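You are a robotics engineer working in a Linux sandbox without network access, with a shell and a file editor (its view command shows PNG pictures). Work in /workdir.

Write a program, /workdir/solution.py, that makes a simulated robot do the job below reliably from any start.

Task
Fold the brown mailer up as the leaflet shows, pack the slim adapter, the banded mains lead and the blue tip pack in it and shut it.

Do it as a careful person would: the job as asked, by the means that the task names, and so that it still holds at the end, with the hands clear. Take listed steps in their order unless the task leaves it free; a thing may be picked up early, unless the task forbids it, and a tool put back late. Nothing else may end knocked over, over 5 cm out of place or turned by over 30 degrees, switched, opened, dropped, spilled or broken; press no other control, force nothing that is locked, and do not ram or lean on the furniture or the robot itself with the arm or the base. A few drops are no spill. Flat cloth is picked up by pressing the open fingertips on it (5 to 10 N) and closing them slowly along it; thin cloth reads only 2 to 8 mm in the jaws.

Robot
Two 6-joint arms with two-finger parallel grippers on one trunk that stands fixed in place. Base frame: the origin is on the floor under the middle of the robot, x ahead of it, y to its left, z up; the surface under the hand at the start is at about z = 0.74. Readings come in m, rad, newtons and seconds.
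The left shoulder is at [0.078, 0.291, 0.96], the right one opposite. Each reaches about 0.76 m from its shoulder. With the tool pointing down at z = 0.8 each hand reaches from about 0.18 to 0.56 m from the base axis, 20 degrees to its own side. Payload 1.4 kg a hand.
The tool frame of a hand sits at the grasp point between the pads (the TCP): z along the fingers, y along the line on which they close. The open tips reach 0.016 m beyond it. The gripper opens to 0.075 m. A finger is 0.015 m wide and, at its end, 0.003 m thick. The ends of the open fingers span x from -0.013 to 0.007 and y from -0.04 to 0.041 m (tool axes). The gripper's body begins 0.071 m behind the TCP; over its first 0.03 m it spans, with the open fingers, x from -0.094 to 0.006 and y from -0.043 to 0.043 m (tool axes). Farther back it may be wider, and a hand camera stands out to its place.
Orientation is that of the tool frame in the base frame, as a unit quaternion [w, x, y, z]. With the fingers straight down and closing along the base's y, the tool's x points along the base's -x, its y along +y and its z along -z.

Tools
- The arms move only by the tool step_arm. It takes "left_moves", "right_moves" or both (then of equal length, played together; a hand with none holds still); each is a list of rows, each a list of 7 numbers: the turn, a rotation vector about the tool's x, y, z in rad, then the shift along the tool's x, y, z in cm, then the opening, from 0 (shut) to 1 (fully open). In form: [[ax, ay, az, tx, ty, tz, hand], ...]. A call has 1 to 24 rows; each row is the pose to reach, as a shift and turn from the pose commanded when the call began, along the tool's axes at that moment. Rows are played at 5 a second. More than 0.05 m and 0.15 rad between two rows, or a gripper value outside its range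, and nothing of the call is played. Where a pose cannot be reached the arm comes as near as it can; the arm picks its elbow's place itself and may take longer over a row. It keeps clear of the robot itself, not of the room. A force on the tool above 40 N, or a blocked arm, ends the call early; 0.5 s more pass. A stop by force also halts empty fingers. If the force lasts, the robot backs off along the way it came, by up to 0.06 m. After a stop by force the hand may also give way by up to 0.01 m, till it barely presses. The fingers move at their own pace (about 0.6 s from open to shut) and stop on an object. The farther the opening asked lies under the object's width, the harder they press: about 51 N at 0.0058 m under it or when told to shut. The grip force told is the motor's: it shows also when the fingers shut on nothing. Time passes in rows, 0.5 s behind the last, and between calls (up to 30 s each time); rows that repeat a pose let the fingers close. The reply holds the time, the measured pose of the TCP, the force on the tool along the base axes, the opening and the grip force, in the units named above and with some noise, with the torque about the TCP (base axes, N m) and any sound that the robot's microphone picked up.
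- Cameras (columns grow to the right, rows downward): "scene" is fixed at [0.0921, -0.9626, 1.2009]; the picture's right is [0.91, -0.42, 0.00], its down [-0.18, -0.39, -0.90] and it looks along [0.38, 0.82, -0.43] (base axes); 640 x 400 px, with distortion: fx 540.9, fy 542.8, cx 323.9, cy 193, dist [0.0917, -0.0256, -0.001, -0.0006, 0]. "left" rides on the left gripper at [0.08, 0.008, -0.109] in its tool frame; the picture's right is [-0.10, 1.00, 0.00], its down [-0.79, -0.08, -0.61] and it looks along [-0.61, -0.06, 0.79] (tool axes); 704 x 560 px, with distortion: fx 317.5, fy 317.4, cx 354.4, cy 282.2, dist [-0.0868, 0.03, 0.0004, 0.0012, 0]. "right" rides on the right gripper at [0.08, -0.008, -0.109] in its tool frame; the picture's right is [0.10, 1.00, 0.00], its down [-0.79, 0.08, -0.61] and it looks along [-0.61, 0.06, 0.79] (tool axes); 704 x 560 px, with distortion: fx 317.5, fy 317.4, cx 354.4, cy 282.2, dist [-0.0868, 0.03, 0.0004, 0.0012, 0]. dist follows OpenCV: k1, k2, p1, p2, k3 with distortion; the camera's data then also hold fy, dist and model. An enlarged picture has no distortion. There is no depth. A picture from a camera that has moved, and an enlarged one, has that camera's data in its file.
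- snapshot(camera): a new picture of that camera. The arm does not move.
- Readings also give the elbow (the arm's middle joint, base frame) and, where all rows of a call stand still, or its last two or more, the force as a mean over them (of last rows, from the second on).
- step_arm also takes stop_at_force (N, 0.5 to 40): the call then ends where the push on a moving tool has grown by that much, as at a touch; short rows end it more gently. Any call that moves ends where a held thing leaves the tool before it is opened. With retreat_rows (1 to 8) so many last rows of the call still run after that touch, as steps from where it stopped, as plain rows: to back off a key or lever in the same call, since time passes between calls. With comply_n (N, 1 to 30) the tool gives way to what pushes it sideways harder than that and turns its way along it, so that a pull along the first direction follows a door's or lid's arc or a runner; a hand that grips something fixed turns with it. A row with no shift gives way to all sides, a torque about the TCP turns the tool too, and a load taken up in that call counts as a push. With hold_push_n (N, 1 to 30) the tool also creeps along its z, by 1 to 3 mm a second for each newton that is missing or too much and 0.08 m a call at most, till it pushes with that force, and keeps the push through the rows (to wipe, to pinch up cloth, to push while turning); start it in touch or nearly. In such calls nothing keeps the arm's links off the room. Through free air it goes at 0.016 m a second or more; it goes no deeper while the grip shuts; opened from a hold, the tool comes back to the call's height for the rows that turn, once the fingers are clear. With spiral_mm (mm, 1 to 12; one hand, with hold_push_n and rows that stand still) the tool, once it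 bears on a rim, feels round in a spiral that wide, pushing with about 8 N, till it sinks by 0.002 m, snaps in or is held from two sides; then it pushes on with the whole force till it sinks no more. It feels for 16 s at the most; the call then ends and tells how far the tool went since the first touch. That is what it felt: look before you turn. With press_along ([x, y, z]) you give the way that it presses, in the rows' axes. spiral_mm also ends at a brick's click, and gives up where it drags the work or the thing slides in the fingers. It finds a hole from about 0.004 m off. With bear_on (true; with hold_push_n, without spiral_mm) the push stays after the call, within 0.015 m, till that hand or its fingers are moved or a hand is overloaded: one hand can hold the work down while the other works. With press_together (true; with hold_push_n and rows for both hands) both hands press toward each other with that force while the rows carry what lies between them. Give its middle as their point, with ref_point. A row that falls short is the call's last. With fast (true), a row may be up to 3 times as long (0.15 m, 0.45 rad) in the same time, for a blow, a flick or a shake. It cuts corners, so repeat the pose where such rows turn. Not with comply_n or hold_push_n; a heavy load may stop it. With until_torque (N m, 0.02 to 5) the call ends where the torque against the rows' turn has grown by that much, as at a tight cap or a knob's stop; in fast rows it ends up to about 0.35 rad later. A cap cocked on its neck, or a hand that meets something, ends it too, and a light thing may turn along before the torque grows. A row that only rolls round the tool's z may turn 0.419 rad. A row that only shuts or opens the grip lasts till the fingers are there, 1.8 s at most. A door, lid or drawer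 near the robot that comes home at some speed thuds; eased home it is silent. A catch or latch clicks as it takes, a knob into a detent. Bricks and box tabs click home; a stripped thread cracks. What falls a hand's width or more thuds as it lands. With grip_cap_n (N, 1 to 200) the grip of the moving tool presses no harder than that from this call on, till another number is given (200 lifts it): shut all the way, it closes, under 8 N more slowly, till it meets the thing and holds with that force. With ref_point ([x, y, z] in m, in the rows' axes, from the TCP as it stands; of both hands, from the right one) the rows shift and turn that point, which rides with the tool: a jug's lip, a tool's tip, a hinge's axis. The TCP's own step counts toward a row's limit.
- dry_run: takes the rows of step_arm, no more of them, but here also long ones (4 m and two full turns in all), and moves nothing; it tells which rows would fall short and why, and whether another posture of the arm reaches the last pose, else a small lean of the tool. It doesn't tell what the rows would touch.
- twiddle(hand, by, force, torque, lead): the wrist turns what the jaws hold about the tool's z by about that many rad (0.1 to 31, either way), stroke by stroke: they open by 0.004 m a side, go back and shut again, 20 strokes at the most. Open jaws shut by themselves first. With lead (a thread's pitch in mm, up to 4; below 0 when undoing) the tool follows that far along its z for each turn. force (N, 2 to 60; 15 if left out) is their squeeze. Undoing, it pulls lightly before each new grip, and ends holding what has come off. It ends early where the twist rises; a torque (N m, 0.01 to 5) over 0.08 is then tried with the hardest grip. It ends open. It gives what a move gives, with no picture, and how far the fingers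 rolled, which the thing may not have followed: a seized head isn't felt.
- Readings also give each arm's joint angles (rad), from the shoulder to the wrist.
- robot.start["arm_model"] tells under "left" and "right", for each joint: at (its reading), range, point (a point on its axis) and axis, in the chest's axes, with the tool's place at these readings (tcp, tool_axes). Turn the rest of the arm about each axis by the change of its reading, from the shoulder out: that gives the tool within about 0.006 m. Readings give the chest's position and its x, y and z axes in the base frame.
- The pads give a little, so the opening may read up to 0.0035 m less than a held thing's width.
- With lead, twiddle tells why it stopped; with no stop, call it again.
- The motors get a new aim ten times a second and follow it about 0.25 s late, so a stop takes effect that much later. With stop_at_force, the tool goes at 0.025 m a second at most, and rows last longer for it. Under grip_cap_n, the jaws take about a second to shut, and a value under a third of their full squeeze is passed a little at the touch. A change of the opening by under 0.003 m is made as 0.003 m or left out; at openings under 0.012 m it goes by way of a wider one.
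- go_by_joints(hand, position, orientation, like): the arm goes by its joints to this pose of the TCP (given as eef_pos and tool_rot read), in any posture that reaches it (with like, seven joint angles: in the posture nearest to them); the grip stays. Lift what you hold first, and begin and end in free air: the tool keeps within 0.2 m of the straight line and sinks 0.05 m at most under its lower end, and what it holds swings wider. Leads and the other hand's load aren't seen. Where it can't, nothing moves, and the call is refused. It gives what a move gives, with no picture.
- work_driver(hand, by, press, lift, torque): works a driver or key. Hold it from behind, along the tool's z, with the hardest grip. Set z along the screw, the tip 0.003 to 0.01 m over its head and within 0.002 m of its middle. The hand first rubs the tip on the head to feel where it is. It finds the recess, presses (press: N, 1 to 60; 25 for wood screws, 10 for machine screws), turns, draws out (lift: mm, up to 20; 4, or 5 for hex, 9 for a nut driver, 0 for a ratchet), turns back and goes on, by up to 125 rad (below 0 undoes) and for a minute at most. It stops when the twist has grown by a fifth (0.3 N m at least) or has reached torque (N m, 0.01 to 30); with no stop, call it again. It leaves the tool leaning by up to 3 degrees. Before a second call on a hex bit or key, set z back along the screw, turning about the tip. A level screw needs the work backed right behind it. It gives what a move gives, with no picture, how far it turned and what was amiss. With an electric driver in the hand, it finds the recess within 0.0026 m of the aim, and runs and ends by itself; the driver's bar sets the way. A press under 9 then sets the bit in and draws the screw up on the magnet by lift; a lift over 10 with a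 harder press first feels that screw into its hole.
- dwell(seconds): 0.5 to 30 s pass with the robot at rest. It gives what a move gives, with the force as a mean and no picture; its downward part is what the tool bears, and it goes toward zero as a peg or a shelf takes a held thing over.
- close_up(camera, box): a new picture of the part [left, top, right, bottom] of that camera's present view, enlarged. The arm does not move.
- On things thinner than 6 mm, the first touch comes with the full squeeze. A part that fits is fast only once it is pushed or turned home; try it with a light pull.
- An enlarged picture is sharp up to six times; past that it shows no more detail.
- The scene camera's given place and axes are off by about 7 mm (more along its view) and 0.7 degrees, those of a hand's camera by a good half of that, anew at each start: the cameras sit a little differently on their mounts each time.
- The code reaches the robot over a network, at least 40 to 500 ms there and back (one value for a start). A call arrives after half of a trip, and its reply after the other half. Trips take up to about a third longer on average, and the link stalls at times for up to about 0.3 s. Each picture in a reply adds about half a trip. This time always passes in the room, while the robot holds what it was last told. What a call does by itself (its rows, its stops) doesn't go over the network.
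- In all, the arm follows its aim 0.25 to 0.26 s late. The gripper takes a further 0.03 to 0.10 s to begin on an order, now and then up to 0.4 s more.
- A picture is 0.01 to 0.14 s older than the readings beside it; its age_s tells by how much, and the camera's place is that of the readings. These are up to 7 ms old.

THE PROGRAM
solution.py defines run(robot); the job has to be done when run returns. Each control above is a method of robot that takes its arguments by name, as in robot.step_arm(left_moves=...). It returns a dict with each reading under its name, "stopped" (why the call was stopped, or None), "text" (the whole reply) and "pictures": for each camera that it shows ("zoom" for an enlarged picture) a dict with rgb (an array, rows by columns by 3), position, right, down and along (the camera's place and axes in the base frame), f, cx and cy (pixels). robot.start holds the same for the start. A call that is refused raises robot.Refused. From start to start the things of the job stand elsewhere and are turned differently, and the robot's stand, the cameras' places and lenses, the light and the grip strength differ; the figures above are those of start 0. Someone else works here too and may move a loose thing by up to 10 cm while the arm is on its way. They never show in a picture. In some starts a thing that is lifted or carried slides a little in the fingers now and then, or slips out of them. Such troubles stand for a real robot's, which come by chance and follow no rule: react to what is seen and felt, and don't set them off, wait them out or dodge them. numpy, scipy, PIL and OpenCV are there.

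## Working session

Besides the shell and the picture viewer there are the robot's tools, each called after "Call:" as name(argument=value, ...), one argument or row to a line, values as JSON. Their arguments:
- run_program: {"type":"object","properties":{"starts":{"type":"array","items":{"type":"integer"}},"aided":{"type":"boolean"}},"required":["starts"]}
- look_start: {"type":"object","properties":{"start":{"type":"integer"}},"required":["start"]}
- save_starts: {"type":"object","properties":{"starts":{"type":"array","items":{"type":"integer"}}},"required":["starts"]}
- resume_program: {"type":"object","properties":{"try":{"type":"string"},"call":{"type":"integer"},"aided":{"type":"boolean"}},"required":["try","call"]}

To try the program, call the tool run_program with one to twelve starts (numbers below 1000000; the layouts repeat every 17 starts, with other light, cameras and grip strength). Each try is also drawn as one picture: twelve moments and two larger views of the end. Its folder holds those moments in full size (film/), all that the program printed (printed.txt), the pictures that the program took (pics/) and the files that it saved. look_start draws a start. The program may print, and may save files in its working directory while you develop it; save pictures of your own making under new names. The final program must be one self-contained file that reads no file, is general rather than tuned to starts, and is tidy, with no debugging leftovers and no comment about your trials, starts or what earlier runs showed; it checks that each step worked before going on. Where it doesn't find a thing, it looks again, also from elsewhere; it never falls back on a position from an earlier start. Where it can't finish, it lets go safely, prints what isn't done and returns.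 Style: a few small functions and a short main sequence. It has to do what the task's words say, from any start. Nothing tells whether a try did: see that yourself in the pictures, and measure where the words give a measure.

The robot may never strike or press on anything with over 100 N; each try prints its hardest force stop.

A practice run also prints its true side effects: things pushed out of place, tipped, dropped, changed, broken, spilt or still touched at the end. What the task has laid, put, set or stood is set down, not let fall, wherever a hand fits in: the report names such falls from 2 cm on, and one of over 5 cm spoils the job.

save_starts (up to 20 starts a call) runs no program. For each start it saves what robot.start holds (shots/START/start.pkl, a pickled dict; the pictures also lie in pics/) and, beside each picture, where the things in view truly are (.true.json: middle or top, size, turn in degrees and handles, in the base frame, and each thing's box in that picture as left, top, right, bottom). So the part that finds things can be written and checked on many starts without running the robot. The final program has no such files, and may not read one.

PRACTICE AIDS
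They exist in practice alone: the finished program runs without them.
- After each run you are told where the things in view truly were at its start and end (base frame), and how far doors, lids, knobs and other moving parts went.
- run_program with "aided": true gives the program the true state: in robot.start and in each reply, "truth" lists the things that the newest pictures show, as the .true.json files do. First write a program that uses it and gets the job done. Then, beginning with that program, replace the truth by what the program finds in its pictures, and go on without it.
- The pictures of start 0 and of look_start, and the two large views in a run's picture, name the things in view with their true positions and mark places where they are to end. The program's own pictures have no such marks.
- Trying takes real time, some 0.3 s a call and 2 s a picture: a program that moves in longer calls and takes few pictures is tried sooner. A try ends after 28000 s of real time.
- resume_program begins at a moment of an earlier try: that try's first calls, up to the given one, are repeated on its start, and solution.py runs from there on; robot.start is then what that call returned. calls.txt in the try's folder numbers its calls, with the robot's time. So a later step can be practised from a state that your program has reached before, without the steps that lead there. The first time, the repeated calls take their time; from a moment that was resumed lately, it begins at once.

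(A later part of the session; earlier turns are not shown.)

```bash
cd /workdir; cat src/h_fold.py src/e_track.py
```

```text
# ---------------------------------------------------------------- folding

def rest(*hands, shift=(0, 0, 0)):
    """Lift the open hands clear of the mailer, to where their cameras see all of it."""
    poses = [hand.at(180, -45, 200, aim(-85, 8, 6), within=frame(shift) @ hand.cell.station) for hand in hands]
    move(*(hand.to(pose, grip=OPEN, push=0) for hand, pose in zip(hands, poses)), pace=BRISK)


def press(hand, x, y, tool, force):
    """Hold the card down with shut fingers."""
    hand.go(hand.at(x, y, 22, tool), pace=BRISK, hold=0)
    hand.go(hand.at(x, y, 1, tool), pace=6, hold=0)
    hand.go(push=-force * Z, least=3, hold=0)


def lift(hand, height):
    hand.go(push=0, relax=True, least=2, hold=0)
    hand.go(frame(height * Z) @ hand.goal(), hold=0)


def brace(helper, hold, push, share=.7):
    """The holding hand's leg: it takes up what the other hand pushes sideways."""
    return helper.to(push=hold + share * np.array([push[0], -push[1], 0, 0, 0, 0]))


def feel_table(hand, pose):
    """Touch the table under this pose; gives the shift that lets the fingertip skim over it."""
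    hand.go(frame(15 * Z) @ pose, hold=0)
    hand.go(frame(-6 * Z) @ pose, pace=7)
    return frame(((hand.pose() - pose)[2, 3] + 3) * Z)


def prise(hand, edge, inward, tool, rise, weight=16, squeeze=5.5, ahead=0):
    """Give a flat panel its first bend: pinch its edge off the table and roll over the fingertip that stands on it."""
    inward = np.array([*inward, 0.])
    finger = FINGER * np.sign(tool[:, 1] @ inward)
    x, y = edge + (OPEN - 6 - 3 * hand.cell.attempt) * inward[:2]

    def stand(z, tilt):
        return hand.at(x, y, z, turn(np.cross(Z, inward), tilt) @ tool, finger)

    force = ahead * inward - weight * Z
    hand.go(stand(50, -3), stand(22, -3), grip=OPEN, pace=BRISK, hold=0)
    hand.go(stand(0, -3), pace=6)
    hand.go(push=np.r_[force, np.cross(finger * tool[:, 1], force)], least=3, hold=0)
    hand.go(stand(0, -2), grip=0, squeeze=squeeze, least=4, hold=2)
    finger *= .85
    hand.go(stand(0, rise), pace=(20, 3.4))
    hand.go(grip=OPEN, push=0, least=2, hold=0)
    hand.go(stand(25, rise), stand(70, 0), pace=BRISK, hold=0)


def prise_flap(hand):
    prise(hand, (244.3, 0), (-1, 0), aim(-90, 0, 10), 40)


def prise_back_ear(hand):
    prise(hand, (160, 90), (-1, 0), aim(-90, 0, 26), 34)


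def prise_front(hand):
    prise(hand, (60, -132), (0, 1), aim(0, 8, 0), 33, weight=20, squeeze=8.5, ahead=3)


def sweep(hand, hinge, outward, tool, finger, upto, force, hold, radius=50, stride=15, inward=2.5, slide=45):
    """Swing a panel up round its hinge with a fingertip under it, pushing harder wherever it stalls."""
    outward, angle = np.array(outward, float), None
    for _ in range(20):
        tip, before = hand.where(finger), angle
        out, up = (tip[:2] - hinge) @ outward, tip[2] - 1.5
        angle, reach = np.degrees(np.arctan2(up, out)), np.hypot(out, up)
        if angle > upto - 4:
            return
        if before is not None and angle < before + .6 * stride:
            force += 1
        pull, reach = (inward, reach) if angle < slide else (0, max(radius, reach - 4))
        cos, sin = polar(min(angle + stride, upto))
        push = np.r_[-outward * (force * sin + pull * cos), force * cos - pull * sin]
        move(hand.to(hand.at(*(hinge + outward * reach * cos), 1.5 + reach * sin, tool, finger), push=push),
             brace(hand.other, hold, push), pace=12)
    raise Trouble('a panel would not swing up')


def raise_front(hand):
    """Swing the front wall up by its edge or, if a finger fits under it, right over; it springs back part way."""
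    helper, holder = hand.other, aim(-90, 25, 0)
    out, up = polar(hand.cell.mailer.angles['front'], 68)
    low = up < 28
    tool = aim(0, 22, 8 if low else 15)

    def under(out, z):
        return hand.at(42, -64 - out, z, tool, FINGER)

    move(hand.to(under(out + 8, up + 50), grip=OPEN), helper.to(helper.at(45, 20, 80, holder), grip=0),
         squeeze=200, pace=BRISK, hold=0)
    press(helper, 35, 17, holder, 20)
    hold = helper.order.push
    skim = feel_table(hand, under(out + 8, 0)) if low else frame((up - 22) * Z)
    hand.go(skim @ under(out + 8, 0), pace=12, hold=0)
    hand.go(skim @ under(out - 6, 0), push=3 * Y, pace=8)
    if low:
        sweep(hand, (42, -64), (0, -1), tool, FINGER, 85, 4, hold, inward=3.5, slide=60)
    else:
        sweep(hand, (42, -64), (0, -1), tool, FINGER, 125, 4, hold, slide=0)
        for angle, push in (148, (0, 3, -8)), (160, (0, 1, -14)), (170, (0, 0, -17)):
            move(hand.to(under(*polar(angle, 54)), push=push), helper.to(push=hold), pace=8, hold=2)
        hand.go(under(*polar(150, 52)), under(*polar(120, 52)), push=0, hold=0)
    move(hand.to(under(2, 55), under(25, 60), under(45, 62), under(50, 110), push=0), helper.to(push=hold), hold=0)
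    lift(helper, 100)


def fold_front_ear(hand):
    """Sweep a front ear round until it lies against the front wall and pinch it there; it springs back square."""
    helper, holder = hand.other, aim(-90, 12, 3)

    def behind(x, y, z, grip):
        return hand.at(x, y, z, aim(0, 28, np.interp(y, (-112, -85), (1, 10))), -grip / 2)

    move(hand.to(behind(140, -112, 95, 0), behind(140, -112, 24, 0), grip=0),
         helper.to(helper.at(40, -45, 100, holder), helper.at(40, -50, 20, holder), grip=0), pace=BRISK, hold=0)
    press(helper, 40, -55.5, holder, 18)
    for x, y, grip in (140, -85, 0), (142, -62, 30), (132, -38, 60), (106, -24, 75), (85, -26, 75), (68, -36, 75):
        hand.go(behind(x, y, 24, grip), grip=grip, pace=12)
        if hand.where(-grip / 2)[0] > x + 25:
            raise Trouble('a front ear jammed')
    hand.go(hand.at(62, -48, 26, aim(0, 28, 0), -FINGER / 2), grip=FINGER, hold=2)
    hand.go(hand.at(62, -63, 26, aim(0, 28, 0)), grip=0, squeeze=15, hold=3)
    hand.go(grip=45, hold=2)
    hand.go(behind(72, -34, 24, OPEN), behind(88, -26, 24, OPEN), behind(118, -26, 24, OPEN), grip=OPEN, hold=0)
    hand.go(behind(135, -26, 100, OPEN), pace=BRISK, hold=0)
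    lift(helper, 100)


def right_front(hand):
    """Push the front wall upright, so that its ears lie flat on the floor."""
    helper, tool, holder = hand.other, aim(0, 25, 12), aim(-90, 25, 0)
    move(hand.to(hand.at(70, -100, 110, tool), hand.at(60, -97, 50, tool), grip=0),
         helper.to(helper.at(45, 0, 100, holder), grip=0), pace=BRISK, hold=0)
    press(helper, 35, -10, holder, 20)
    hand.go(hand.at(60, -66, 50, tool), push=2.5 * Y, pace=8, hold=2)
    hand.go(hand.at(60, -90, 50, tool), hand.at(80, -90, 120, tool), push=0, pace=12, hold=0)
    lift(helper, 100)


def fold_back_ear(hand):
    """Fold a back ear over while the back wall still lies flat; it springs back to upright."""
    helper, tool, holder = hand.other, aim(-80, 35, 33), aim(-90, 20, 10)

    def beside(x, z):
        return hand.at(x, 88, z, tool)

    move(hand.to(beside(168, 100), beside(168, 60), grip=0),
         helper.to(helper.at(60, 40, 120, holder), helper.at(30, 98, 60, holder), grip=0),
         squeeze=200, pace=BRISK, hold=0)
    press(helper, 30, 98, holder, 16)
    hold = helper.order.push
    skim = feel_table(hand, beside(171, 0))
    hand.go(*(skim @ beside(x, 0) for x in (170, 165, 152)), push=-X, pace=8)
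    sweep(hand, (100, 88), (1, 0), tool, 0, 150, 2, hold, radius=42, stride=22, inward=1, slide=30)
    move(hand.to(beside(58, 13), push=-3 * Z), helper.to(push=hold), pace=10)
    hand.go(beside(70, 35), beside(100, 45), beside(115, 45), beside(125, 100), push=0)
    lift(helper, 100)


def raise_back(hand):
    """Lift the back wall by one ear and then the other; this hand stays on, holding the wall up and the floor down."""
    helper, start = hand.other, hand.cell.mailer.angles['back']
    midway = 45 if start < 35 else start

    def ear(who, wall, lean, y=102, z=38, inward=0):
        along, up = polar(wall)
        return who.at(99, 64 + (y - 64) * along - z * up, 1.5 + (y - 64) * up + z * along, aim(-90, inward, lean))

    if start < midway:
        move(helper.to(ear(helper, start, start + 14, z=85), grip=41),
             hand.to(hand.at(120, 10, 110, aim(-90, 10, 5)), grip=41), pace=BRISK, hold=0)
        helper.go(ear(helper, start, start + 8), pace=12)
        helper.go(grip=0, squeeze=200, hold=4)
        helper.go(push=-5 * Z, least=2, hold=0)
        helper.go(*(ear(helper, wall, wall + 8) for wall in np.linspace(start, midway, 4)[1:]),
                  push=(0, 0, -6, 280), pace=(20, 4))
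    hand.go(ear(hand, midway, midway - 45, 110 + (midway - 45) / 2, 78), grip=41, pace=BRISK, hold=0)
    hand.go(ear(hand, midway, midway - 46), pace=12)
    hand.go(grip=0, squeeze=200, hold=4)
    move(helper.to(push=0), hand.to(push=(0, 0, -6, 280)), least=2, hold=0)
    if start < midway:
        helper.go(grip=FINGER, hold=2)
        helper.go(ear(helper, 45, 50, z=80), helper.at(150, -10, 120, aim(-90, 20, 25)), pace=BRISK, hold=0)
    hand.go(*(ear(hand, wall, wall - 46) for wall in np.linspace(midway, 90, 4)[1:]),
            push=(0, 0, -8, 280), pace=(20, 4))
    hand.go(ear(hand, 90, 44, inward=-2), push=(0, 0, -20, 100), least=3)


def hold_wall(hand):
    """Hold the mailer down by a side wall that is already locked."""
    hand.go(hand.at(102, -10, 95, aim(-90, 0, 40)), grip=FINGER, pace=BRISK)
    hand.go(hand.at(100, 20, 36, aim(-90, 0, 44)), pace=12)
    hand.go(grip=0, squeeze=200, hold=3)
    hand.go(push=(0, 0, -18, 100), least=3)


def astride(hand, panel, x, y, slant, angles):
    """The pose that holds a panel at this point of the flat blank, the fingers lying along it at a slant."""
    along = np.array([*-polar(slant)[::-1], 0])
    pose = panel_poses(angles)[panel]
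    return hand.at(*carry(pose, (x, y, CARD / 2)), pose[:3, :3] @ np.stack([np.cross(Z, along), Z, along], 1))


def crease_flap(hand):
    """Take a side flap right up to its middle creases, swing it up and fold the nearer of them well over."""
    def under(x, z):
        return hand.at(x, -25, z, aim(-90, 55, 10), -12)

    def flap(wall, top, x=171):
        return astride(hand, 'right wall top', x, -25, 106, {'right outer wall': wall, 'right wall top': top})

    hand.go(under(200, 110), under(262, 50), grip=24, pace=BRISK, hold=0)
    hand.go(under(258, 15), under(252, 7), pace=12)
    hand.go(under(230, 8), pace=8)
    hand.go(under(218, 46), push=(-.5, 0, 1.5), pace=12)
    hand.go(flap(24, 12), push=(-2, 0, 0), pace=12)
    hand.go(grip=0, squeeze=25, hold=4)
    if hand.width < 1:
        raise Trouble('a side flap was missed')
    for wall, top in (50, 5), (80, 5):
        hand.go(flap(wall, top), push=(0, 0, -2, 0, -200))
    for wall, top in (60, 40), (45, 67), (28, 92):
        hand.go(flap(wall, top), push=(2, 0, -4, 0, -200))
    hand.go(flap(42, 58), push=0, hold=0)
    hand.go(grip=24, hold=2)
    hand.go(flap(42, 58, 262), pace=BRISK, hold=0)


def roll_wall(hand):
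    """Fork a creased side flap over the ears and down, and squeeze its two walls together."""
    helper, hold = hand.other, hand.other.order.push

    def fork(x, z, lean, grip):
        return hand.at(x, -12, z, turn(Y, lean) @ aim(-90, 0, 22), -grip / 2)

    hand.go(fork(225, 110, 40, 60), fork(215, 45, 55, 60), grip=60, pace=BRISK, hold=0)
    for x, z, lean, grip, inward, down in ((175, 45, 55, 60, 0, 0), (140, 48, 55, 60, 1.5, 0), (120, 50, 55, 60, 2, 0),
                                           (106, 50, 55, 60, 3, 0), (105, 50, 40, 58, 2, 2), (105, 48, 25, 54, 2, 3),
                                           (105, 42, 10, 48, 1, 4), (105, 32, 2, 36, 1, 3), (105, 24, 0, 24, 0, 2)):
        push = np.array([-inward, 0, -down])
        move(hand.to(fork(x, z, lean, grip), grip=grip, push=push), brace(helper, hold, push, 1),
             ramp=True, squeeze=200, pace=(12, 5))
    hand.go(fork(100, 20, 0, 0), grip=0, least=2, hold=4)


def click_wall(hand):
    """Tip the rolled wall inward, so that its tabs drop into their slots, and let go of it."""
    hand.go(push=-8 * Z, grip=0, squeeze=20, least=2, hold=0)
    for lean in 8, 15:
        hand.go(hand.at(100 + polar(lean, 25)[1], -12, 19, aim(-90, -lean, 24)), hold=2)
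    hand.go(hand.at(100, -12, 22, aim(-90, 0, 24)), push=0, least=2, hold=0)
    hand.go(grip=FINGER, hold=2)
    hand.go(hand.at(100, -12, 100, aim(-90, 0, 24)), pace=BRISK, hold=0)


def fold_side(hand):
    """Roll a side flap into a wall and lock it, while the other hand holds the mailer."""
    helper, cell = hand.other, hand.cell
    if cell.mailer.angles[f'{helper.name} outer wall'] > 80:
        hold_wall(helper)
    else:
        if cell.mailer.angles['front'] < 80:
            right_front(hand)
            look(cell)
        raise_back(helper)
    look(cell, {'back': 90}, [hand])
    if cell.mailer.angles['back'] < 82:
        raise Trouble('the back wall is not upright')
    if cell.mailer.angles[f'{hand.name} wall top'] < 20:
        crease_flap(hand)
    roll_wall(hand)
    click_wall(hand)
    helper.go(push=0, least=2, hold=0)
    helper.go(grip=FINGER, hold=2)
    helper.go(helper.at(105, 0, 95, aim(-90, 5, 40)), pace=BRISK, hold=0)


# ---------------------------------------------------------------- following the mailer

SLABS = [np.array([(x, y, z) for x, y in panel.corners for z in (0, CARD)]) for panel in PANELS.values()]
SLAB_POINTS, SLAB_PANEL = np.vstack(SLABS), np.repeat(np.arange(len(SLABS)), [len(slab) for slab in SLABS])
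SLAB_ENDS = np.cumsum([len(slab) for slab in SLABS])[:-1]


def card_evidence(picture):
    """1 on card, -1 beside it, and 0 on what is dark enough to be a hand."""
    brown = picture.brownness()
    return (picture.clear * (brown - (1 - brown) * (against_table(picture)[0] > .5))).astype(np.float32)


def edge_evidence(picture):
    """Near 1 along the card's cut edges."""
    shade = np.log(picture.grey)
    slope = np.hypot(cv2.Sobel(shade, -1, 1, 0), cv2.Sobel(shade, -1, 0, 1))
    return cv2.GaussianBlur(np.minimum(slope / .5, 1) * picture.clear, (0, 0), 1.5)


class View:
    """A picture, ready to be compared with shapes that the mailer may have."""

    def __init__(self, picture):
        self.picture, self.camera = picture, picture.camera()
        self.card, self.edges = card_evidence(picture), edge_evidence(picture)

    def within(self, image, corners):
        return sum_within(image, np.split(self.picture.project(corners, self.camera), SLAB_ENDS))

    def along(self, points):
        return sample(self.edges, self.picture.project(points, self.camera)[None]).sum()


def fit_mailer(pictures, pose, angles, loose):
    """The pose and the loose creases' angles that fit the pictures best; None if they don't show the mailer.

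    `angles` are those from before; `loose` gives those that are now expected.
    """
    views, names = [View(picture) for picture in pictures], list(loose)
    rims = np.isin(RIM_PANEL, [list(PANELS).index(name) for name in loose])
    points, panels = np.r_[SLAB_POINTS, RIM_POINTS[rims]], np.r_[SLAB_PANEL, RIM_PANEL[rims]]
    expected = np.array(list(loose.values()), float)

    def state(x):
        return pose @ frame((*x[:2], 0), turn(Z, x[2])), {**angles, **dict(zip(loose, x[3:]))}

    def shape(x):
        place, folds = state(x)
        return np.split(carry(place, folded(points, panels, folds)), [len(SLAB_POINTS)])

    def likeness(x):
        corners, edges = shape(x)
        return (sum(view.within(view.card, corners) + 20 * view.along(edges) for view in views)
                - 3 * np.abs(x[3:] - expected).sum())

    x = np.r_[climb(lambda shift: likeness(np.r_[shift, expected]), np.zeros(3), np.array([16, 16, 8]), 2), expected]
    for i in [*range(3, len(x))] * 2:
        trials = x[i], angles[names[i - 3]], *range(0, 125, 5)
        x = max((np.r_[x[:i], angle, x[i + 1:]] for angle in trials), key=likeness)
    x = climb(likeness, x, np.r_[4, 4, 2, np.full(len(loose), 4)], 3)
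    card, seen = np.sum([[view.within(image, shape(x)[0]) for image in (view.card, abs(view.card))] for view in views], 0)
    return state(x) if card > .7 * seen > 5000 else None


def look(cell, expected=(), hands=()):
    """Rest the hands and see where the mailer stands, and how far the creases are folded that should now be so."""
    mailer, hands = cell.mailer, hands or cell.hands
    expected = dict(expected, front=dict(expected).get('front', mailer.angles['front']))
    for shift in (0, 0, 0), (0, 0, 45), (30, 0, 20):
        rest(*hands, shift=shift)
        found = fit_mailer([snapshot(hand) for hand in hands], mailer.pose, mailer.angles, expected)
        for hand in hands:
            hand.anchor()
        if found:
            mailer.pose, mailer.angles = found
            return
    raise Trouble('the mailer was lost from sight')
```

```bash
cd /workdir; cat src/f_setup.py src/g_pack.py; cat dev/harness.py dev/h_truth.py dev/mk.py
```

```text
# ---------------------------------------------------------------- getting ready

STATIONS = [on_table(x, y, -90) for x, y in ((385, 0), (380, 20), (372, 40), (368, 60), (365, 80))]
HALF_ROOM = [(200, -150), (285, -90), (285, -50), (385, -50), (385, 90), (280, 120), (185, 150), (172, 250), (110, 335)]
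ROOM = HALF_ROOM + mirrored(HALF_ROOM)       # what the blank and the hands need of the table
DRAG_SPOTS = (195, -35), (195, 35), (140, -40), (140, 40), (130, -95), (130, 95)
WIDE_VIEWS = ((150, -50, 220, aim(-90, 5, 0)), (380, -85, 220, aim(-90, 0, 0)), (340, 20, 220, aim(-90, 5, 20)),
              (240, 0, 200, aim(-20, 20, 5)))
CLOSE_VIEWS = ((150, 0, 160, aim(0, 50, 0)), (130, -60, 110, aim(0, 25, 15)), (200, -10, 100, aim(-90, 45, 20)),
               (160, 40, 120, aim(-90, -5, 30)), (150, 20, 110, aim(-90, 0, 10)))


def tour(cell, views, within):
    """Both hands' pictures from each of these views."""
    pictures = []
    for view in views:
        move(*(hand.to(hand.at(*view, within=within), grip=OPEN, push=0) for hand in cell.hands), pace=BRISK, hold=2)
        pictures += [snapshot(hand) for hand in cell.hands]
        for hand in cell.hands:
            hand.anchor()
    return pictures


def study_blank(cell, views, within):
    """Find the flat blank and use it as a gauge for the arms and cameras; gives the pictures."""
    for shift in (0, 0, 0), (30, 0, 30), (-30, 20, 30):
        pictures = tour(cell, views, within @ frame(shift))
        sightings = sight_all(pictures, find_blank(pictures))
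        if all(sum(s.picture.hand is hand for s in sightings) > 1 for hand in cell.hands):
            if calibrate(cell, cell.rounds + [sightings]) < 2:
                cell.rounds.append(sightings)
                return pictures
    raise Trouble('the flat blank was not found')


def find_things(cell, pictures, things):
    """Note where the things lie, looking again from elsewhere for any that the pictures don't show."""
    for thing in things:
        for shift in (0, 0, 0), (0, -30, 40), (0, 60, 20), None:
            place = find_thing(cell, pictures, thing)
            if place is not None:
                break
            if shift is None:
                raise Trouble(f'the {thing.name} was not found')
            pictures = tour(cell, WIDE_VIEWS[1:3], STATIONS[0] @ frame(shift))
        cell.places[thing] = place


def under_blank(*poses):
    return np.any([cover(pose, panel.corners) for pose in poses for panel in PANELS.values()], 0)


def distance_to(cells):
    return ndimage.distance_transform_edt(~cells) * CELL


def survey(cell):
    """Find everything, map the free table and choose the place at which to work."""
    pictures = study_blank(cell, WIDE_VIEWS, STATIONS[0])
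    find_things(cell, pictures, (LEAD, ADAPTER, PACK))
    loose = [cover(place, footprint(thing, 22)) for thing, place in cell.places.items()]
    free = bare_table(pictures) | (distance_to(under_blank(cell.mailer.pose)) <= 12) | np.any(loose, 0)
    cell.taken = ndimage.binary_opening(~free, iterations=1)
    behind = cell.taken & (MAP_X[:, None] > 380)
    cell.station = min(STATIONS, key=lambda station: (behind & cover(station, ROOM)).sum() + station[1, 3] / 20)


def way_of_blank(cell):
    return [between(cell.mailer.pose, cell.station, share) for share in np.linspace(0, 1, 7)]


def on_blank(hand, spot, blank, z=1):
    """The pose of a finger on a spot of the blank; the tool stays square to the robot."""
    return frame(hand.at(*spot, z, np.eye(3), within=blank)[:3, 3],
                 hand.at(0, 0, 0, aim(0, 10, 0), within=hand.cell.station)[:3, :3])


def drag_spot(hand, way):
    """The spot of the blank that the hand reaches best all along the way."""
    return max(DRAG_SPOTS, key=lambda spot: min(hand.slack(on_blank(hand, spot, blank)) for blank in way))


def drag_blank(cell):
    """Slide the flat blank to the working place with a fingertip of each hand."""
    way, hands = way_of_blank(cell), cell.hands
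    paths = {h: [on_blank(h, drag_spot(h, way), blank) for blank in way] for h in hands}

    def left_to_go(hand):
        return (paths[hand][-1] - hand.pose())[:3, 3] * (1, 1, 0)

    def pull(hand):
        ahead = (-hand.side, 1, 1) * (left_to_go(hand) @ way[0][:3, :3])
        return 5 * ahead / max(norm(ahead), 10) - 8 * Z

    move(*(h.to(*(frame(z * Z) @ paths[h][0] for z in (110, 16)), grip=0) for h in hands), pace=BRISK, hold=0)
    move(*(h.to(paths[h][0]) for h in hands), pace=6, hold=0)
    move(*(h.to(push=-8 * Z) for h in hands), least=3, hold=0)
    move(*(h.to(push=pull(h)) for h in hands), least=2, hold=0)
    move(*(h.to(*paths[h][1:]) for h in hands), pace=10)
    for _ in range(3):
        if max(norm(left_to_go(h)) for h in hands) > 3:
            move(*(h.to(frame(np.clip(left_to_go(h), -15, 15)) @ h.goal()) for h in hands), pace=6)
    move(*(h.to(paths[h][-1], push=0, relax=True) for h in hands), least=3, hold=0)
    move(*(h.to(frame(120 * Z) @ h.goal()) for h in hands), hold=0)


def square_blank(cell):
    """Bring the blank to the working place, with the loose things out of the way."""
    for _ in range(4):
        for thing in THINGS:
            see_to(cell, thing, park, well_placed)
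        if not agree(cell.mailer.pose, cell.station, 10, 2.5):
            drag_blank(cell)
        study_blank(cell, CLOSE_VIEWS, cell.station)
        if agree(cell.mailer.pose, cell.station, 12, 3):
            return
    raise Trouble('the blank would not slide into place')


# ---------------------------------------------------------------- carrying things

Grasp = namedtuple('Grasp', 'hand thing way_round along lean tilt')
CARRY_HEIGHT = 105


def packing_grasp(hand, thing, way_round=0):
    """The grasp that fits in the mailer: across the thing's near end, leaning toward the lid."""
    return Grasp(hand, thing, way_round, -25 * (thing.size[0] > OPEN), 15, 0)


def awkwardness(grasp):
    change = np.subtract(grasp[3:], packing_grasp(*grasp[:2])[3:])
    return np.abs(change) @ (.3, 1, 3) + grasp.way_round % 180 / 5


def span(grasp):
    return grasp.thing.size[0 if grasp.way_round % 180 else 1]


def holding(grasp, place, height=0):
    """The pose that holds a thing this high over a place whose x runs along the thing."""
    hand, thing, way_round, along, lean, tilt = grasp
    return hand.at(0, along, thing.size[2] / 2 - 3 + abs(tilt) / 4 + height, turn(Y, tilt) @ aim(-90, 0, lean),
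                   within=place @ frame(rotation=turn(Z, way_round - 90)))


def lid_gap(pose, mailer):
    """How far a hand stays beside or in front of the lid of a mailer that stands here."""
    x, y, _ = carry(inv(mailer) @ pose, BULK).T
    return max(np.abs(x).min() - 160, 50 - y.max())


def ease(grasp, place, mailer=None):
    """The room that a grasp leaves to the arm's limits and, if there is one, to the standing mailer."""
    poses = [holding(grasp, place, height) for height in (0, CARRY_HEIGHT)]
    return min(*map(grasp.hand.slack, poses), 1 if mailer is None else lid_gap(poses[0], mailer) / 150)


def hand_for(cell, place):
    return cell.left if place[1, 3] > cell.station[1, 3] else cell.right


def choose_grasp(cell, thing):
    """The plainest grasp that reaches the thing with some room to spare."""
    place, long, mailer = cell.places[thing], thing.size[0] > OPEN, cell.mailer
    kinds = product(range(0, 360, 180 if long else 90), (-25, 0, 25) if long else (0,), range(-15, 46, 10),
                    (0, 8, -8, 15, -15))
    grasps = [Grasp(hand_for(cell, place), thing, *kind) for kind in kinds]
    eases = {grasp: ease(grasp, place, mailer.pose if mailer.stands() else None) for grasp in grasps}
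    enough = .04 if mailer.stands() else .15
    best = max(eases, key=lambda grasp: 75 * min(eases[grasp] / enough, 1) + eases[grasp] - awkwardness(grasp))
    if eases[best] < .02:
        raise Trouble(f'the {thing.name} is out of reach')
    return best


def holds(grasp):
    return abs(grasp.hand.width - span(grasp)) < 5


def note(cell, thing, place):
    """Remember where a thing was seen, or forget its place if it was not."""
    cell.places.pop(thing, None)
    if place is not None:
        cell.places[thing] = place


def close_in(grasp):
    """Come down on a thing, watching it on the way, and grip it. False if it is not where it was thought to be."""
    hand, thing, cell = grasp.hand, grasp.thing, grasp.hand.cell
    for height, pace, slip in (CARRY_HEIGHT, BRISK, 25), (45, 20, 10), (12, 10, 8):
        place = cell.places[thing]
        hand.go(holding(grasp, place, height), grip=min(OPEN, span(grasp) + 28), push=0, pace=pace, hold=2)
        seen = fit_thing([snapshot(hand)], thing, place)
        if seen is None or not agree(seen, place, slip, slip):
            hand.go(holding(grasp, place, CARRY_HEIGHT), pace=BRISK)
            note(cell, thing, find_thing(cell, [snapshot(hand)], thing))
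            return False
        if height > thing.size[2]:
            cell.places[thing] = seen
    hand.go(frame((hand.goal() - hand.pose())[2, 3] * Z) @ holding(grasp, place), pace=5)
    hand.go(grip=0, squeeze=30, hold=6)
    if not holds(grasp):
        hand.go(grip=OPEN, hold=3)
        hand.go(holding(grasp, place, CARRY_HEIGHT))
    return holds(grasp)


def locate(cell, thing):
    """Where the thing lies; it is looked for if that is not known."""
    if thing not in cell.places:
        rest(*cell.hands)
        find_things(cell, tour(cell, WIDE_VIEWS[:2], STATIONS[0]), [thing])
        rest(*cell.hands)
    return cell.places[thing]


def pick(grasp):
    """Lift a thing; whether that worked."""
    hand, thing, cell = grasp.hand, grasp.thing, grasp.hand.cell
    if cell.mailer.stands():
        hand.go(hand.at(290, -50, 130, aim(-90, 0, 20)), pace=BRISK, hold=0)
    if not close_in(grasp):
        return False
    cell.load = grasp, cell.places.pop(thing)
    hand.go(frame(30 * Z) @ hand.goal(), hold=0)
    return True


def set_down(grasp, place, *way):
    """Carry the held thing along a way, lower it to its place and let go; whether it is then seen there."""
    hand, thing, cell = grasp.hand, grasp.thing, grasp.hand.cell
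    hand.go(*way, holding(grasp, place, 60), pace=BRISK)
    if not holds(grasp):
        cell.load = None
        hand.go(holding(grasp, place, CARRY_HEIGHT), grip=OPEN, pace=BRISK)
        return False
    hand.go(holding(grasp, place, 15), holding(grasp, place, -1), pace=10)
    cell.load = None
    hand.go(grip=span(grasp) + 6, hold=3)
    hand.go(holding(grasp, place, 30), frame(-10 * X) @ holding(grasp, place, CARRY_HEIGHT))
    seen = fit_thing([snapshot(hand)], thing, place)
    note(cell, thing, seen)
    return seen is not None and agree(seen, place, 14, 12)


def needed_room(cell):
    return cover(cell.station, ROOM) | (distance_to(under_blank(*way_of_blank(cell))) <= 10)


def packing_ease(hand, thing, place):
    return max(ease(packing_grasp(hand, thing, way_round), place, hand.cell.station) for way_round in (0, 180))


def parking_place(cell, grasp):
    """The spot beside the working room that is freest and that the hand reaches best, both now and later."""
    hand, thing = grasp[:2]
    others = [cover(place, footprint(other, 0)) for other, place in cell.places.items() if other is not thing]
    room = np.minimum(distance_to(np.any([cell.taken, *others], 0)) / 300, distance_to(needed_room(cell)) / 60)
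    points = [(x * thing.size[0], y * thing.size[1], 0) for x, y in product((-.5, -.25, 0, .25, .5), (-.5, .5))]
    best, choice, lifted = .05, None, holding(grasp, cell.places[thing], CARRY_HEIGHT)
    for x, y, yaw in product(range(230, 600, 16), range(150, 560, 16), range(0, 360, 30)):
        place = on_table(x, y * hand.side, yaw)
        cells = (carry(place, points)[:, :2] - (MAP_X[0], MAP_Y[0])) / CELL
        if (merit := ndimage.map_coordinates(room, cells.T, order=0).min()) > best:
            midway = between(lifted, holding(grasp, place, CARRY_HEIGHT), .5)
            if (merit := min(merit, ease(grasp, place), hand.slack(midway), packing_ease(hand, thing, place))) > best:
                best, choice = merit, place
    if choice is None:
        raise Trouble(f'there is no room for the {thing.name}')
    return choice


def park(cell, thing):
    """Set a thing down out of the way, where it is easy to take again."""
    grasp = choose_grasp(cell, thing)
    place = parking_place(cell, grasp)
    if pick(grasp):
        set_down(grasp, place, frame(40 * Z) @ grasp.hand.goal())
    grasp.hand.go(grasp.hand.at(230, -50, 170, aim(-90, 5, 10), within=cell.station), grip=OPEN, pace=BRISK, hold=0)


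def well_placed(cell, thing):
    """Whether a thing is out of the way of the folding and can be packed from where it lies."""
    place = locate(cell, thing)
    in_the_way = (cover(place, footprint(thing, 0)) & needed_room(cell)).any()
    return not in_the_way and packing_ease(hand_for(cell, place), thing, place) > .05


def pack(cell, thing):
    """Lay a thing in its place in the mailer, keeping in front of the standing lid."""
    grasp = choose_grasp(cell, thing)
    hand = grasp.hand
    berth = cell.mailer.pose @ frame((*thing.berth, CARD), turn(Z, 90 - grasp.way_round))
    if awkwardness(grasp):
        park(cell, thing)
    elif pick(grasp):
        beside = hand.at(290, -45, CARRY_HEIGHT + 8, aim(-90, 0, grasp.lean + 5))
        set_down(grasp, berth, frame(80 * Z) @ hand.goal(), beside,
                 frame(-15 * X) @ holding(grasp, berth, CARRY_HEIGHT))
        hand.go(hand.at(200, -50, 125, aim(-90, 0, 20)), pace=BRISK, hold=0)
        look(cell)


def packed(cell, thing):
    return cell.mailer.holds(locate(cell, thing))


# ================= dev harness (never part of the final program)
import pickle,time,traceback,sys
np.set_printoptions(precision=1,suppress=True,linewidth=200)
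class D: log=[]; tag=''; calls=0; truth={}; G=np.eye(4); states={}; moves=[]; t0=time.time()
_call=Cell.call
def call(self,control,**k):
    r=_call(self,control,**k); D.calls+=1
    for t in r.get('truth') or []: D.truth['brown mailer tuck flap' if 'tuck' in t['name'] else t['name']]=t
    D.fresh=r.get('truth')
    if r.get('stopped'): D.notes.append(f"STOP {D.calls} {r['stopped'][15:70]}")
    if 'heard' in r.get('text',''): D.notes.append(str(D.calls)+r['text'][r['text'].index('heard')+6:][:40].split('\n')[0])
    if 'out of reach' in r.get('text',''): print('  SHORT',D.tag,D.calls,[l for l in r['text'].split('\n') if 'out of reach' in l][0][:190].replace('approached as far as the arm can',''))
    if control=='step_arm': D.moves.append((D.tag,D.calls,r['t'],{h.name:dict(where=h.where(),width=h.width,force=r[h.name+'_contact_force']) for h in self.hands if h.name+'_moves' in k},true_angles(),xyyaw(inv(self.mailer.pose)@D.G@true_pose()) if 'brown mailer' in D.truth else 0,D.truth.get('brown mailer',{}).get('tilt')))
    return r
Cell.call=call
_snapshot=snapshot
def snapshot(hand):
    p=_snapshot(hand); c=hand.cell
    D.log.append(dict(tag=D.tag,call=D.calls,hand=hand.name,shot=dict(p.shot,rgb=cv2.imencode('.png',p.shot['rgb'],[cv2.IMWRITE_PNG_COMPRESSION,1])[1]),q=p.joints,width=p.width,truth=D.fresh,errors=hand.errors.copy(),mount=hand.given_mount,pose=c.mailer.pose.copy(),angles=dict(c.mailer.angles),G=D.G,places={t.name:v for t,v in c.places.items()}))
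    return p
_move=move
def move(*legs,**k):
    _move(*legs,**k); m=D.moves[-1][3]
    for l in legs:
        h=l.hand
        if h.name in m: m[h.name].update(miss=(inv(h.cell.mailer.pose)@h.pose()-inv(h.cell.mailer.pose)@h.goal())[:3,3]*(-h.side,1,1),dq=h.joints()-h.order.goal,travel=h.order.travel,push=h.order.push,how=k,rot=np.degrees(inv(h.cell.mailer.pose)[:3,:3]@unspin(h.pose()[:3,:3]@h.goal()[:3,:3].T))*(1,-h.side,-h.side))
def xyyaw(T): return np.r_[T[:2,3],heading(T)]
def true_pose():
    m=D.truth['brown mailer']; yaw=m['yaw']; a,b=(D.truth.get(f'brown mailer {s} outer wall') for s in('left','right'))
    if a and b:
        d=np.subtract(b['pivot'],a['pivot']); y=np.degrees(np.arctan2(d[1],d[0])); yaw=np.clip(y,yaw-.5,yaw+.5)
    return on_table(*(1000*np.array(m['centre'][:2])),yaw)
NAMES={n:'brown mailer '+{'front':'front wall','back':'back wall','tuck':'tuck flap'}.get(n,n.replace('wing','lid wing')) for n in list(PANELS)[1:]}
def true_angles(): return {n:D.truth[v]['now'] for n,v in NAMES.items() if v in D.truth}
def short(n): return ''.join(w[0] for w in n.split())+('g' if 'wing' in n else '')
def fmt(A,ref): return ' '.join(f'{short(n)}{v:.0f}' for n,v in A.items() if abs(v-ref.get(n,0))>2.5)
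def save_state(c,i):
    D.states[i]=dict(call=D.calls,hands={h.name:{k:(tuple(v) if k=='order' else v) for k,v in vars(h).items() if k!='cell'} for h in c.hands},pose=c.mailer.pose,angles=dict(c.mailer.angles),places={t.name:v for t,v in c.places.items()},taken=None if c.taken is None else np.packbits(c.taken),station=c.station,G=D.G,truth=dict(D.truth))
def load_state(robot,S):
    c=_Cell.__new__(_Cell); c.load=None; c.robot,c.reply,c.mailer=robot,robot.start,Mailer(); c.rounds=[]; c.attempt=0
    for n,v in S['hands'].items():
        h=Hand.__new__(Hand); vars(h).update(v,cell=c); h.order=Order(*h.order); setattr(c,n,h)
    c.hands=c.left,c.right; c.mailer.pose,c.mailer.angles=S['pose'],S['angles']; c.places={t:S['places'][t.name] for t in THINGS if t.name in S['places']}
    c.taken=None if S['taken'] is None else np.unpackbits(S['taken'])[:len(MAP_X)*len(MAP_Y)].reshape(len(MAP_X),-1)>0
    c.station=S['station']; D.G=S['G']; D.calls=S['call']; D.truth=S['truth']; return c
def dump(): pickle.dump(D.log,open('log.pkl','wb')); pickle.dump(D.states,open('states.pkl','wb')); pickle.dump(D.moves,open('moves.pkl','wb'))
class Stop(BaseException): pass
D.step=0; D.depth=0
def unit(f,tag):
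    def g(*a,**k):
        if D.depth: return f(*a,**k)
        i=D.step; D.step+=1
        if i<FIRST: return
        save_state(D.cell,i)
        if i>=LAST: raise Stop
        D.tag=f'{i}.{tag(*a)}'; D.depth=1
        try: return f(*a,**k)
        finally: D.depth=0
    return g
def gauge(c):
    if D.truth: D.G=c.mailer.pose@inv(true_pose())
    print('station',I(xyyaw(c.station)[:2]),'at',I(xyyaw(c.mailer.pose)),'gauge',I(xyyaw(c.mailer.pose)-xyyaw(true_pose())) if D.truth else '',[len(r) for r in c.rounds])
I=lambda a:','.join(str(int(round(v))) for v in np.atleast_1d(a))
_sq=square_blank
def square_blank(c): _sq(c); gauge(c)
survey=unit(survey,lambda c:'survey'); square_blank=unit(square_blank,lambda c:'square')
ensure=unit(ensure,lambda f,hands,*a:f.__name__+':'+''.join(h.name[0] for h in hands)); see_to=unit(see_to,lambda c,t,f,d:f.__name__+':'+t.name.split()[-1])
_rest=rest
def rest(*h,**k):
    if D.depth or FIRST<=2: _rest(*h,**k)
_look=look
def look(c,expected=(),hands=()):
    before,old=dict(c.mailer.angles),c.mailer.pose; n=len(D.log); _look(c,expected,hands); A=c.mailer.angles; d=xyyaw(inv(old)@c.mailer.pose); s=''
    if D.truth:
        T,B=D.G@true_pose(),true_angles(); e=xyyaw(inv(T)@c.mailer.pose)
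        for x in D.log[n:]: x['true']=(T,{**A,**B})
        s=(f' ERR {I(e)}' if max(abs(e[0]),abs(e[1]-1.5),3*abs(e[2]))>3.5 else '')+''.join(f' !{short(k)}{v:.0f}' for k,v in B.items() if abs(v-A[k])>(20 if 'top' in k else 4.5 if k in expected or k=='front' else 7))
    D.notes.append(f"{D.tag.split('.')[0]}"+(f'#{c.attempt}' if c.attempt else '')+' '+' '.join(f'{short(k)}{v:.0f}' for k,v in A.items() if abs(v-before[k])>3 or k in list(expected)[:1])+(f' moved {I(d)}' if max(abs(d[0]),abs(d[1]),3*abs(d[2]))>6 else '')+s+('' if len(D.log)-n<=2 else ' RELOOK'))
D.notes=[]
import builtins
def print(*a):
    if D.notes: builtins.print(' | '.join(D.notes)); D.notes.clear()
    builtins.print(*a)
_set_down=set_down
def set_down(g,place,*way):
    ok=_set_down(g,place,*way); t=D.truth.get(g.thing.name); c=g.hand.cell; off=''
    if t: off=I(xyyaw(inv(place)@c.mailer.pose@inv(true_pose())@on_table(*(1000*np.array(t['centre'][:2])),t['yaw'])))+f" tilt{t['tilt']}"
    D.notes.append(f"set {g.thing.name.split()[-1]} {D.calls} {I(g[2:])} {'ok' if ok else 'NO'} off {off}"); return ok
_close_in=close_in
def close_in(g):
    was=g.hand.cell.places[g.thing]; ok=_close_in(g); now=g.hand.cell.places.get(g.thing)
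    if not ok: D.notes.append(f"close_in failed {g.thing.name.split()[-1]} {D.calls} {I(xyyaw(was))}>{'' if now is None else I(xyyaw(now))}")
    return ok
_drag=drag_blank
def drag_blank(c): D.notes.append('drag '+I(xyyaw(inv(c.mailer.pose)@c.station))); _drag(c)
_cal=calibrate
def calibrate(c,r):
    m=_cal(c,r); D.notes.append(f'cal {m:.1f}'); return m
_Cell=Cell
def Cell(robot): D.cell=load_state(robot,STATES[min(STATES,key=lambda t:abs(t-robot.start['t']))]) if STATES else _Cell(robot); return D.cell
_run=run
def run(robot):
    try: _run(robot); save_state(D.cell,D.step)
    except Stop: pass
    except Exception: print('FAIL',D.tag,D.calls,[f"{f.name}:{f.lineno}" for f in traceback.extract_tb(sys.exc_info()[2])][2:],repr(sys.exc_info()[1]))
    dump(); print('t',round(D.cell.reply['t']),'calls',D.calls,'real',round(time.time()-D.t0))
"""usage: mk.py HARNESS [first last [run ...]]  -> solution.py ; 'final' for the plain program"""
import sys,glob,pickle
src=''.join(open(f).read() for f in sorted(glob.glob('/workdir/src/[a-z]_*.py'))); a=sys.argv[1:]
if a[0]!='final':
    first,last=(int(a[1]),int(a[2])) if len(a)>1 else (0,99); sts={}
    for r in a[3:]:
        st=pickle.load(open(f'/workdir/runs/{r}/states.pkl','rb'))[first]; print(r,'resume at call',st['call'])
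        sts[next(float(l.split()[1]) for l in open(f'/workdir/runs/{r}/calls.txt') if l.split()[:1]==[str(st['call'])])]=st
    src+=open('/workdir/dev/harness.py').read()+f'FIRST,LAST={first},{last}\nSTATES=pickle.loads({pickle.dumps(sts)!r})\n'+open(f'/workdir/dev/h_{a[0]}.py').read()
compile(src,'s','exec'); open('/workdir/solution.py','w').write(src)
```

```bash
cd /workdir/dev; cat t39.py; echo ------; cat sweep.py; echo ------; cat mv.py; echo -----; cat off.py; cat ed.py
```

```text
exec(open('off.py').read())
c=cell_for(); h=c.right
for x0,y0 in (375,88),(353,80),(390,0):
    c.mailer.pose=on_table(x0,y0,-90)
    for slant in 28,38,48,58:
        P=[astride(h,'tuck',30,y,slant,{'back':90,'tuck':a}) for a,y in ((10,330),(10,288),(40,288),(74,288),(86,288),(98,288),(50,335))]
        print(x0,y0,slant,np.array([h.slack(p) for p in P]),joints_for(-1,P[5]))
------
"""offline: play the choreography on a perfect robot, check joints / gaps / leaflet"""
import sys,glob,numpy as np
import geo, base1
src=''.join(open(f'/workdir/src/{f}.py').read() for f in ['a_base','b_arm','c_card','h_fold','i_lid'])
exec(src); FLEX=0*FLEX; BACKLASH=0*BACKLASH
def Q(R): q=Rotation.from_matrix(R).as_quat(); return [q[3],*q[:3]]
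class Cell:
    def __init__(s,x0,y0,yaw=-90):
        s.mailer=Mailer(); s.attempt=0; s.station=s.mailer.pose=on_table(x0,y0,yaw); s.reply={'pictures':{n:dict(right=X,down=Y,along=Z,position=X) for n in ('left','right')}}; s.rec=[]; s.told=[]; s.tag=''; s.calls=0; s.rows=0
        for n,sg in(('left',1),('right',-1)): s.put(n,frame((300,150*sg,1000),DOWN))
        s.hands=s.left,s.right=Hand(s,'left'),Hand(s,'right')
    def put(s,n,T): T=T@inv(TIP); s.reply.update({n+'_eef_pos':T[:3,3]/1000,n+'_tool_rot':Q(T[:3,:3]),n+'_gripper_width':.003})
    def call(s,name,**k): s.calls+=1; s.rows+=max(len(v) for v in k.values() if isinstance(v,list)); return dict(stopped=None,text='')
_move,_st=move,stations
def stations(legs,pace,least):
    rows=_st(legs,pace,least); c=legs[0].hand.cell
    for r in rows:
        d={h.name:(h.goal(),h.opening) for h in(c.left,c.right)}; d.update({l.hand.name:(p,l.grip) for l,p in zip(legs,r)}); c.rec.append((c.tag,d))
    return rows
_or=orders
def orders(legs,rows):
    t=_or(legs,rows); c=legs[0].hand.cell
    c.told+=[(c.tag,l.hand.name,o.told,l.grip,l.hand.order.push) for r in t for l,o in zip(legs,r)]
    return t
def move(*legs,**k):
    _move(*legs,**k)
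    for l in legs: l.hand.cell.put(l.hand.name,l.hand.goal())
def look(c,e=(),hands=()): rest(*(hands or c.hands)); c.mailer.angles.update(e)
def play(c):
    L,R=c.left,c.right
    def S(f,*a,r=True):
        c.tag=f.__name__+':'+''.join(h.name[0] for h in a if isinstance(h,Hand)); f(*a)
        if r: c.tag+='>rest'; rest(L,R)
    S(rest,L,R)
    for h in(R,L): S(prise_flap,h); S(prise_back_ear,h)
    S(prise_front,R); c.mailer.angles['front']=12; S(raise_front,R); c.mailer.angles['front']=42; S(raise_front,R)
    for h in(R,L): S(fold_front_ear,h)
    S(right_front,R)
    for h in(R,L): S(fold_back_ear,h)
    c.mailer.angles['front']=87; S(fold_side,R); c.mailer.angles['back']=50; S(raise_back,L); c.mailer.angles['right outer wall']=90; S(fold_side,L); c.mailer.angles['tuck']=34
    S(bend_wings,L,R); S(crease_wings,L,R); S(bend_tuck,R); S(lower_lid,R); c.mailer.angles.update(lid=38,tuck=64); S(lower_lid,R); S(press_lid,R)
def M(T): T=T@inv(TIP); T=T.copy(); T[:3,3]/=1000; return T
def leaf(x,y): return [np.array([[x+dx,y+dy,.74+dz] for dx,dz in((0,0),(.14,.265),(.18,0)) for dy in(0,-.4)])]
if __name__=='__main__':
  for x0,y0 in eval(sys.argv[1]):
    c=Cell(x0,y0)
    try: play(c)
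    except Trouble as e: print('TROUBLE',c.tag,e)
    print('==',x0,y0,'calls',c.calls,'rows',c.rows); out={}
    for tag,d in c.rec:
        A={h:geo.arm_parts(h,M(T),g/75) for h,(T,g) in d.items()}; o=out.setdefault(tag,dict(m=(9,''),arm=1,plate=1,leaf=1))
        for h in d:
            q=base1.ik(h,M(d[h][0])); q=LOW if q is None else q; mm=np.minimum(q-LOW,HIGH-q); o['m']=min(o['m'],(base1.margin(h,M(d[h][0])),h[0]+str(mm.argmin()+1))); o['plate']=min(o['plate'],geo.gap(A[h][:-1],geo.PLATE)[0])
        o['arm']=min(o['arm'],geo.gap(A['left'],A['right'])[0]); lf=geo.gap(A['right'],leaf(.453,-.149))
        if lf[0]<o['leaf']: o['leaf'],o['lp']=lf[0],' '+geo.NAMES[lf[1]]+str((1000*M(d['right'][0])[:3,3]).round())
    for tag,h,T,g,_ in c.told:
        d=geo.gap(geo.arm_parts(h,M(T),g/75)[:-1],geo.PLATE); o=out[tag]; o['told']=min(o.get('told',(1,)),(d[0],h[0],geo.NAMES[d[1]])); o['ped']=min(o.get('ped',(99,)),(round(pedestal_gap(T)),h[0],*(carry(inv(c.station),T[:3,3])).round().astype(int).tolist()))
    for t,o in out.items():
        s=(f" m{o['m'][0]:.2f}{o['m'][1]}" if o['m'][0]<.2 else '')+''.join(f" {k}{o[k]*1000:.0f}" for k,l in(('arm',.035),('plate',.04),('leaf',.025)) if o[k]<l)
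        if o['told'][0]<.035: s+=f" told{o['told'][0]*1000:.0f}{o['told'][1:]}"
        if o['ped'][0]<16: s+=f" PED{o['ped']}"
        if o['leaf']<.025: s+=o['lp']
        if s: print('  ',t,s)
------
import sys,pickle,glob,numpy as np
I=lambda a:','.join(str(int(round(v))) for v in np.atleast_1d(a))
short=lambda n:''.join(w[0] for w in n.split())+('g' if 'wing' in n else '')
ref={}; box=None; only=sys.argv[-1][1] if sys.argv[-1] in('-l','-r') else None; a=sys.argv[:-1] if only else sys.argv
for m in pickle.load(open(glob.glob(f'/workdir/runs/{a[1]}/moves.pkl')[0],'rb')):
    ch={n:v for n,v in (m[4] if len(m)>4 else {}).items() if abs(v-ref.get(n,0))>2.5}; ref.update(ch)
    if (int(a[2])<=m[1]<=int(a[3]) if len(a)>3 else m[0].startswith(tuple(a[2].split(',')))):
        b=I(m[5]) if len(m)>5 else ''
        print(m[1],*[f"{h[0]}({I(v['where'])}) e({I(v.get('miss',[]))}) {'r('+I(v['rot'])+') ' if 'rot' in v else ''}w{v['width']:.1f} F({I(v['force'])})" for h,v in m[3].items() if not only or h[0]==only],'' if b==box else f'[{b}]',*[f'{short(n)}{v:.0f}' for n,v in ch.items()]); box=b
-----
"""offline helpers: exec this file to load the program's parts and logged pictures"""
import sys,glob,pickle,time,numpy as np
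from show import grid
np.set_printoptions(precision=2,suppress=True,linewidth=200,legacy='1.25')
exec(''.join(open(f).read() for f in sorted(glob.glob('/workdir/src/[a-z]_*.py'))))
class FakeRobot:
    Refused=RuntimeError
    def __init__(s,start): s.start=start
def cell_for(start=0): return Cell(FakeRobot(pickle.load(open('/workdir/shots/0/start.pkl','rb'))))
def rgb_of(e): return e['shot']['rgb'] if e['shot']['rgb'].ndim==3 else cv2.imdecode(e['shot']['rgb'],1)
def pic(c,e):
    h=getattr(c,e['hand']); h.errors,h.given_mount=e['errors'].copy(),e['mount']; c.reply=dict(c.reply,**{h.name+'_gripper_width':e['width']/1000})
    p=Picture(h,dict(e['shot'],rgb=rgb_of(e))); p.joints=e['q']; p.tag=e['tag']; p.truth=e.get('truth')
    c.mailer.pose,c.mailer.angles=e['pose'].copy(),dict(e['angles']); c.places={t:e['places'][t.name] for t in THINGS if t.name in e['places']}; return p
def load(run): return cell_for(),pickle.load(open(glob.glob(f'/workdir/runs/{run}')[0]+'/log.pkl','rb'))
def xyyaw(T): return np.r_[T[:2,3],heading(T)]
def truth_of(e,name):
    t={t['name']:t for t in e['truth']}.get(name); return None if t is None else on_table(*(1000*np.array(t['centre'][:2])),t['yaw'])
def draw(p,camera,angles,k=2):
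    im=cv2.resize(p.shot['rgb'],None,fx=k,fy=k,interpolation=cv2.INTER_CUBIC)
    for u,v in outline(p,camera,angles)[2]: cv2.circle(im,(int(k*u+k/2),int(k*v+k/2)),k,(0,255,0),-1)
    cs,_=cv2.findContours(p.clear.astype(np.uint8),cv2.RETR_LIST,cv2.CHAIN_APPROX_SIMPLE); cv2.drawContours(im,[k*c for c in cs],-1,(255,0,0),1)
    return im[:410*k]
def sub(p,*pairs):
    s=open('/workdir/src/'+p).read()
    for a,b in zip(pairs[::2],pairs[1::2]):
        assert s.count(a)==1,(p,a,s.count(a)); s=s.replace(a,b)
    open('/workdir/src/'+p,'w').write(s)
def swap(p,start,end,new):
    s=open('/workdir/src/'+p).read(); i=s.index(start); j=s.index(end,i+1) if end else len(s)
    open('/workdir/src/'+p,'w').write(s[:i]+new+s[j:])
```

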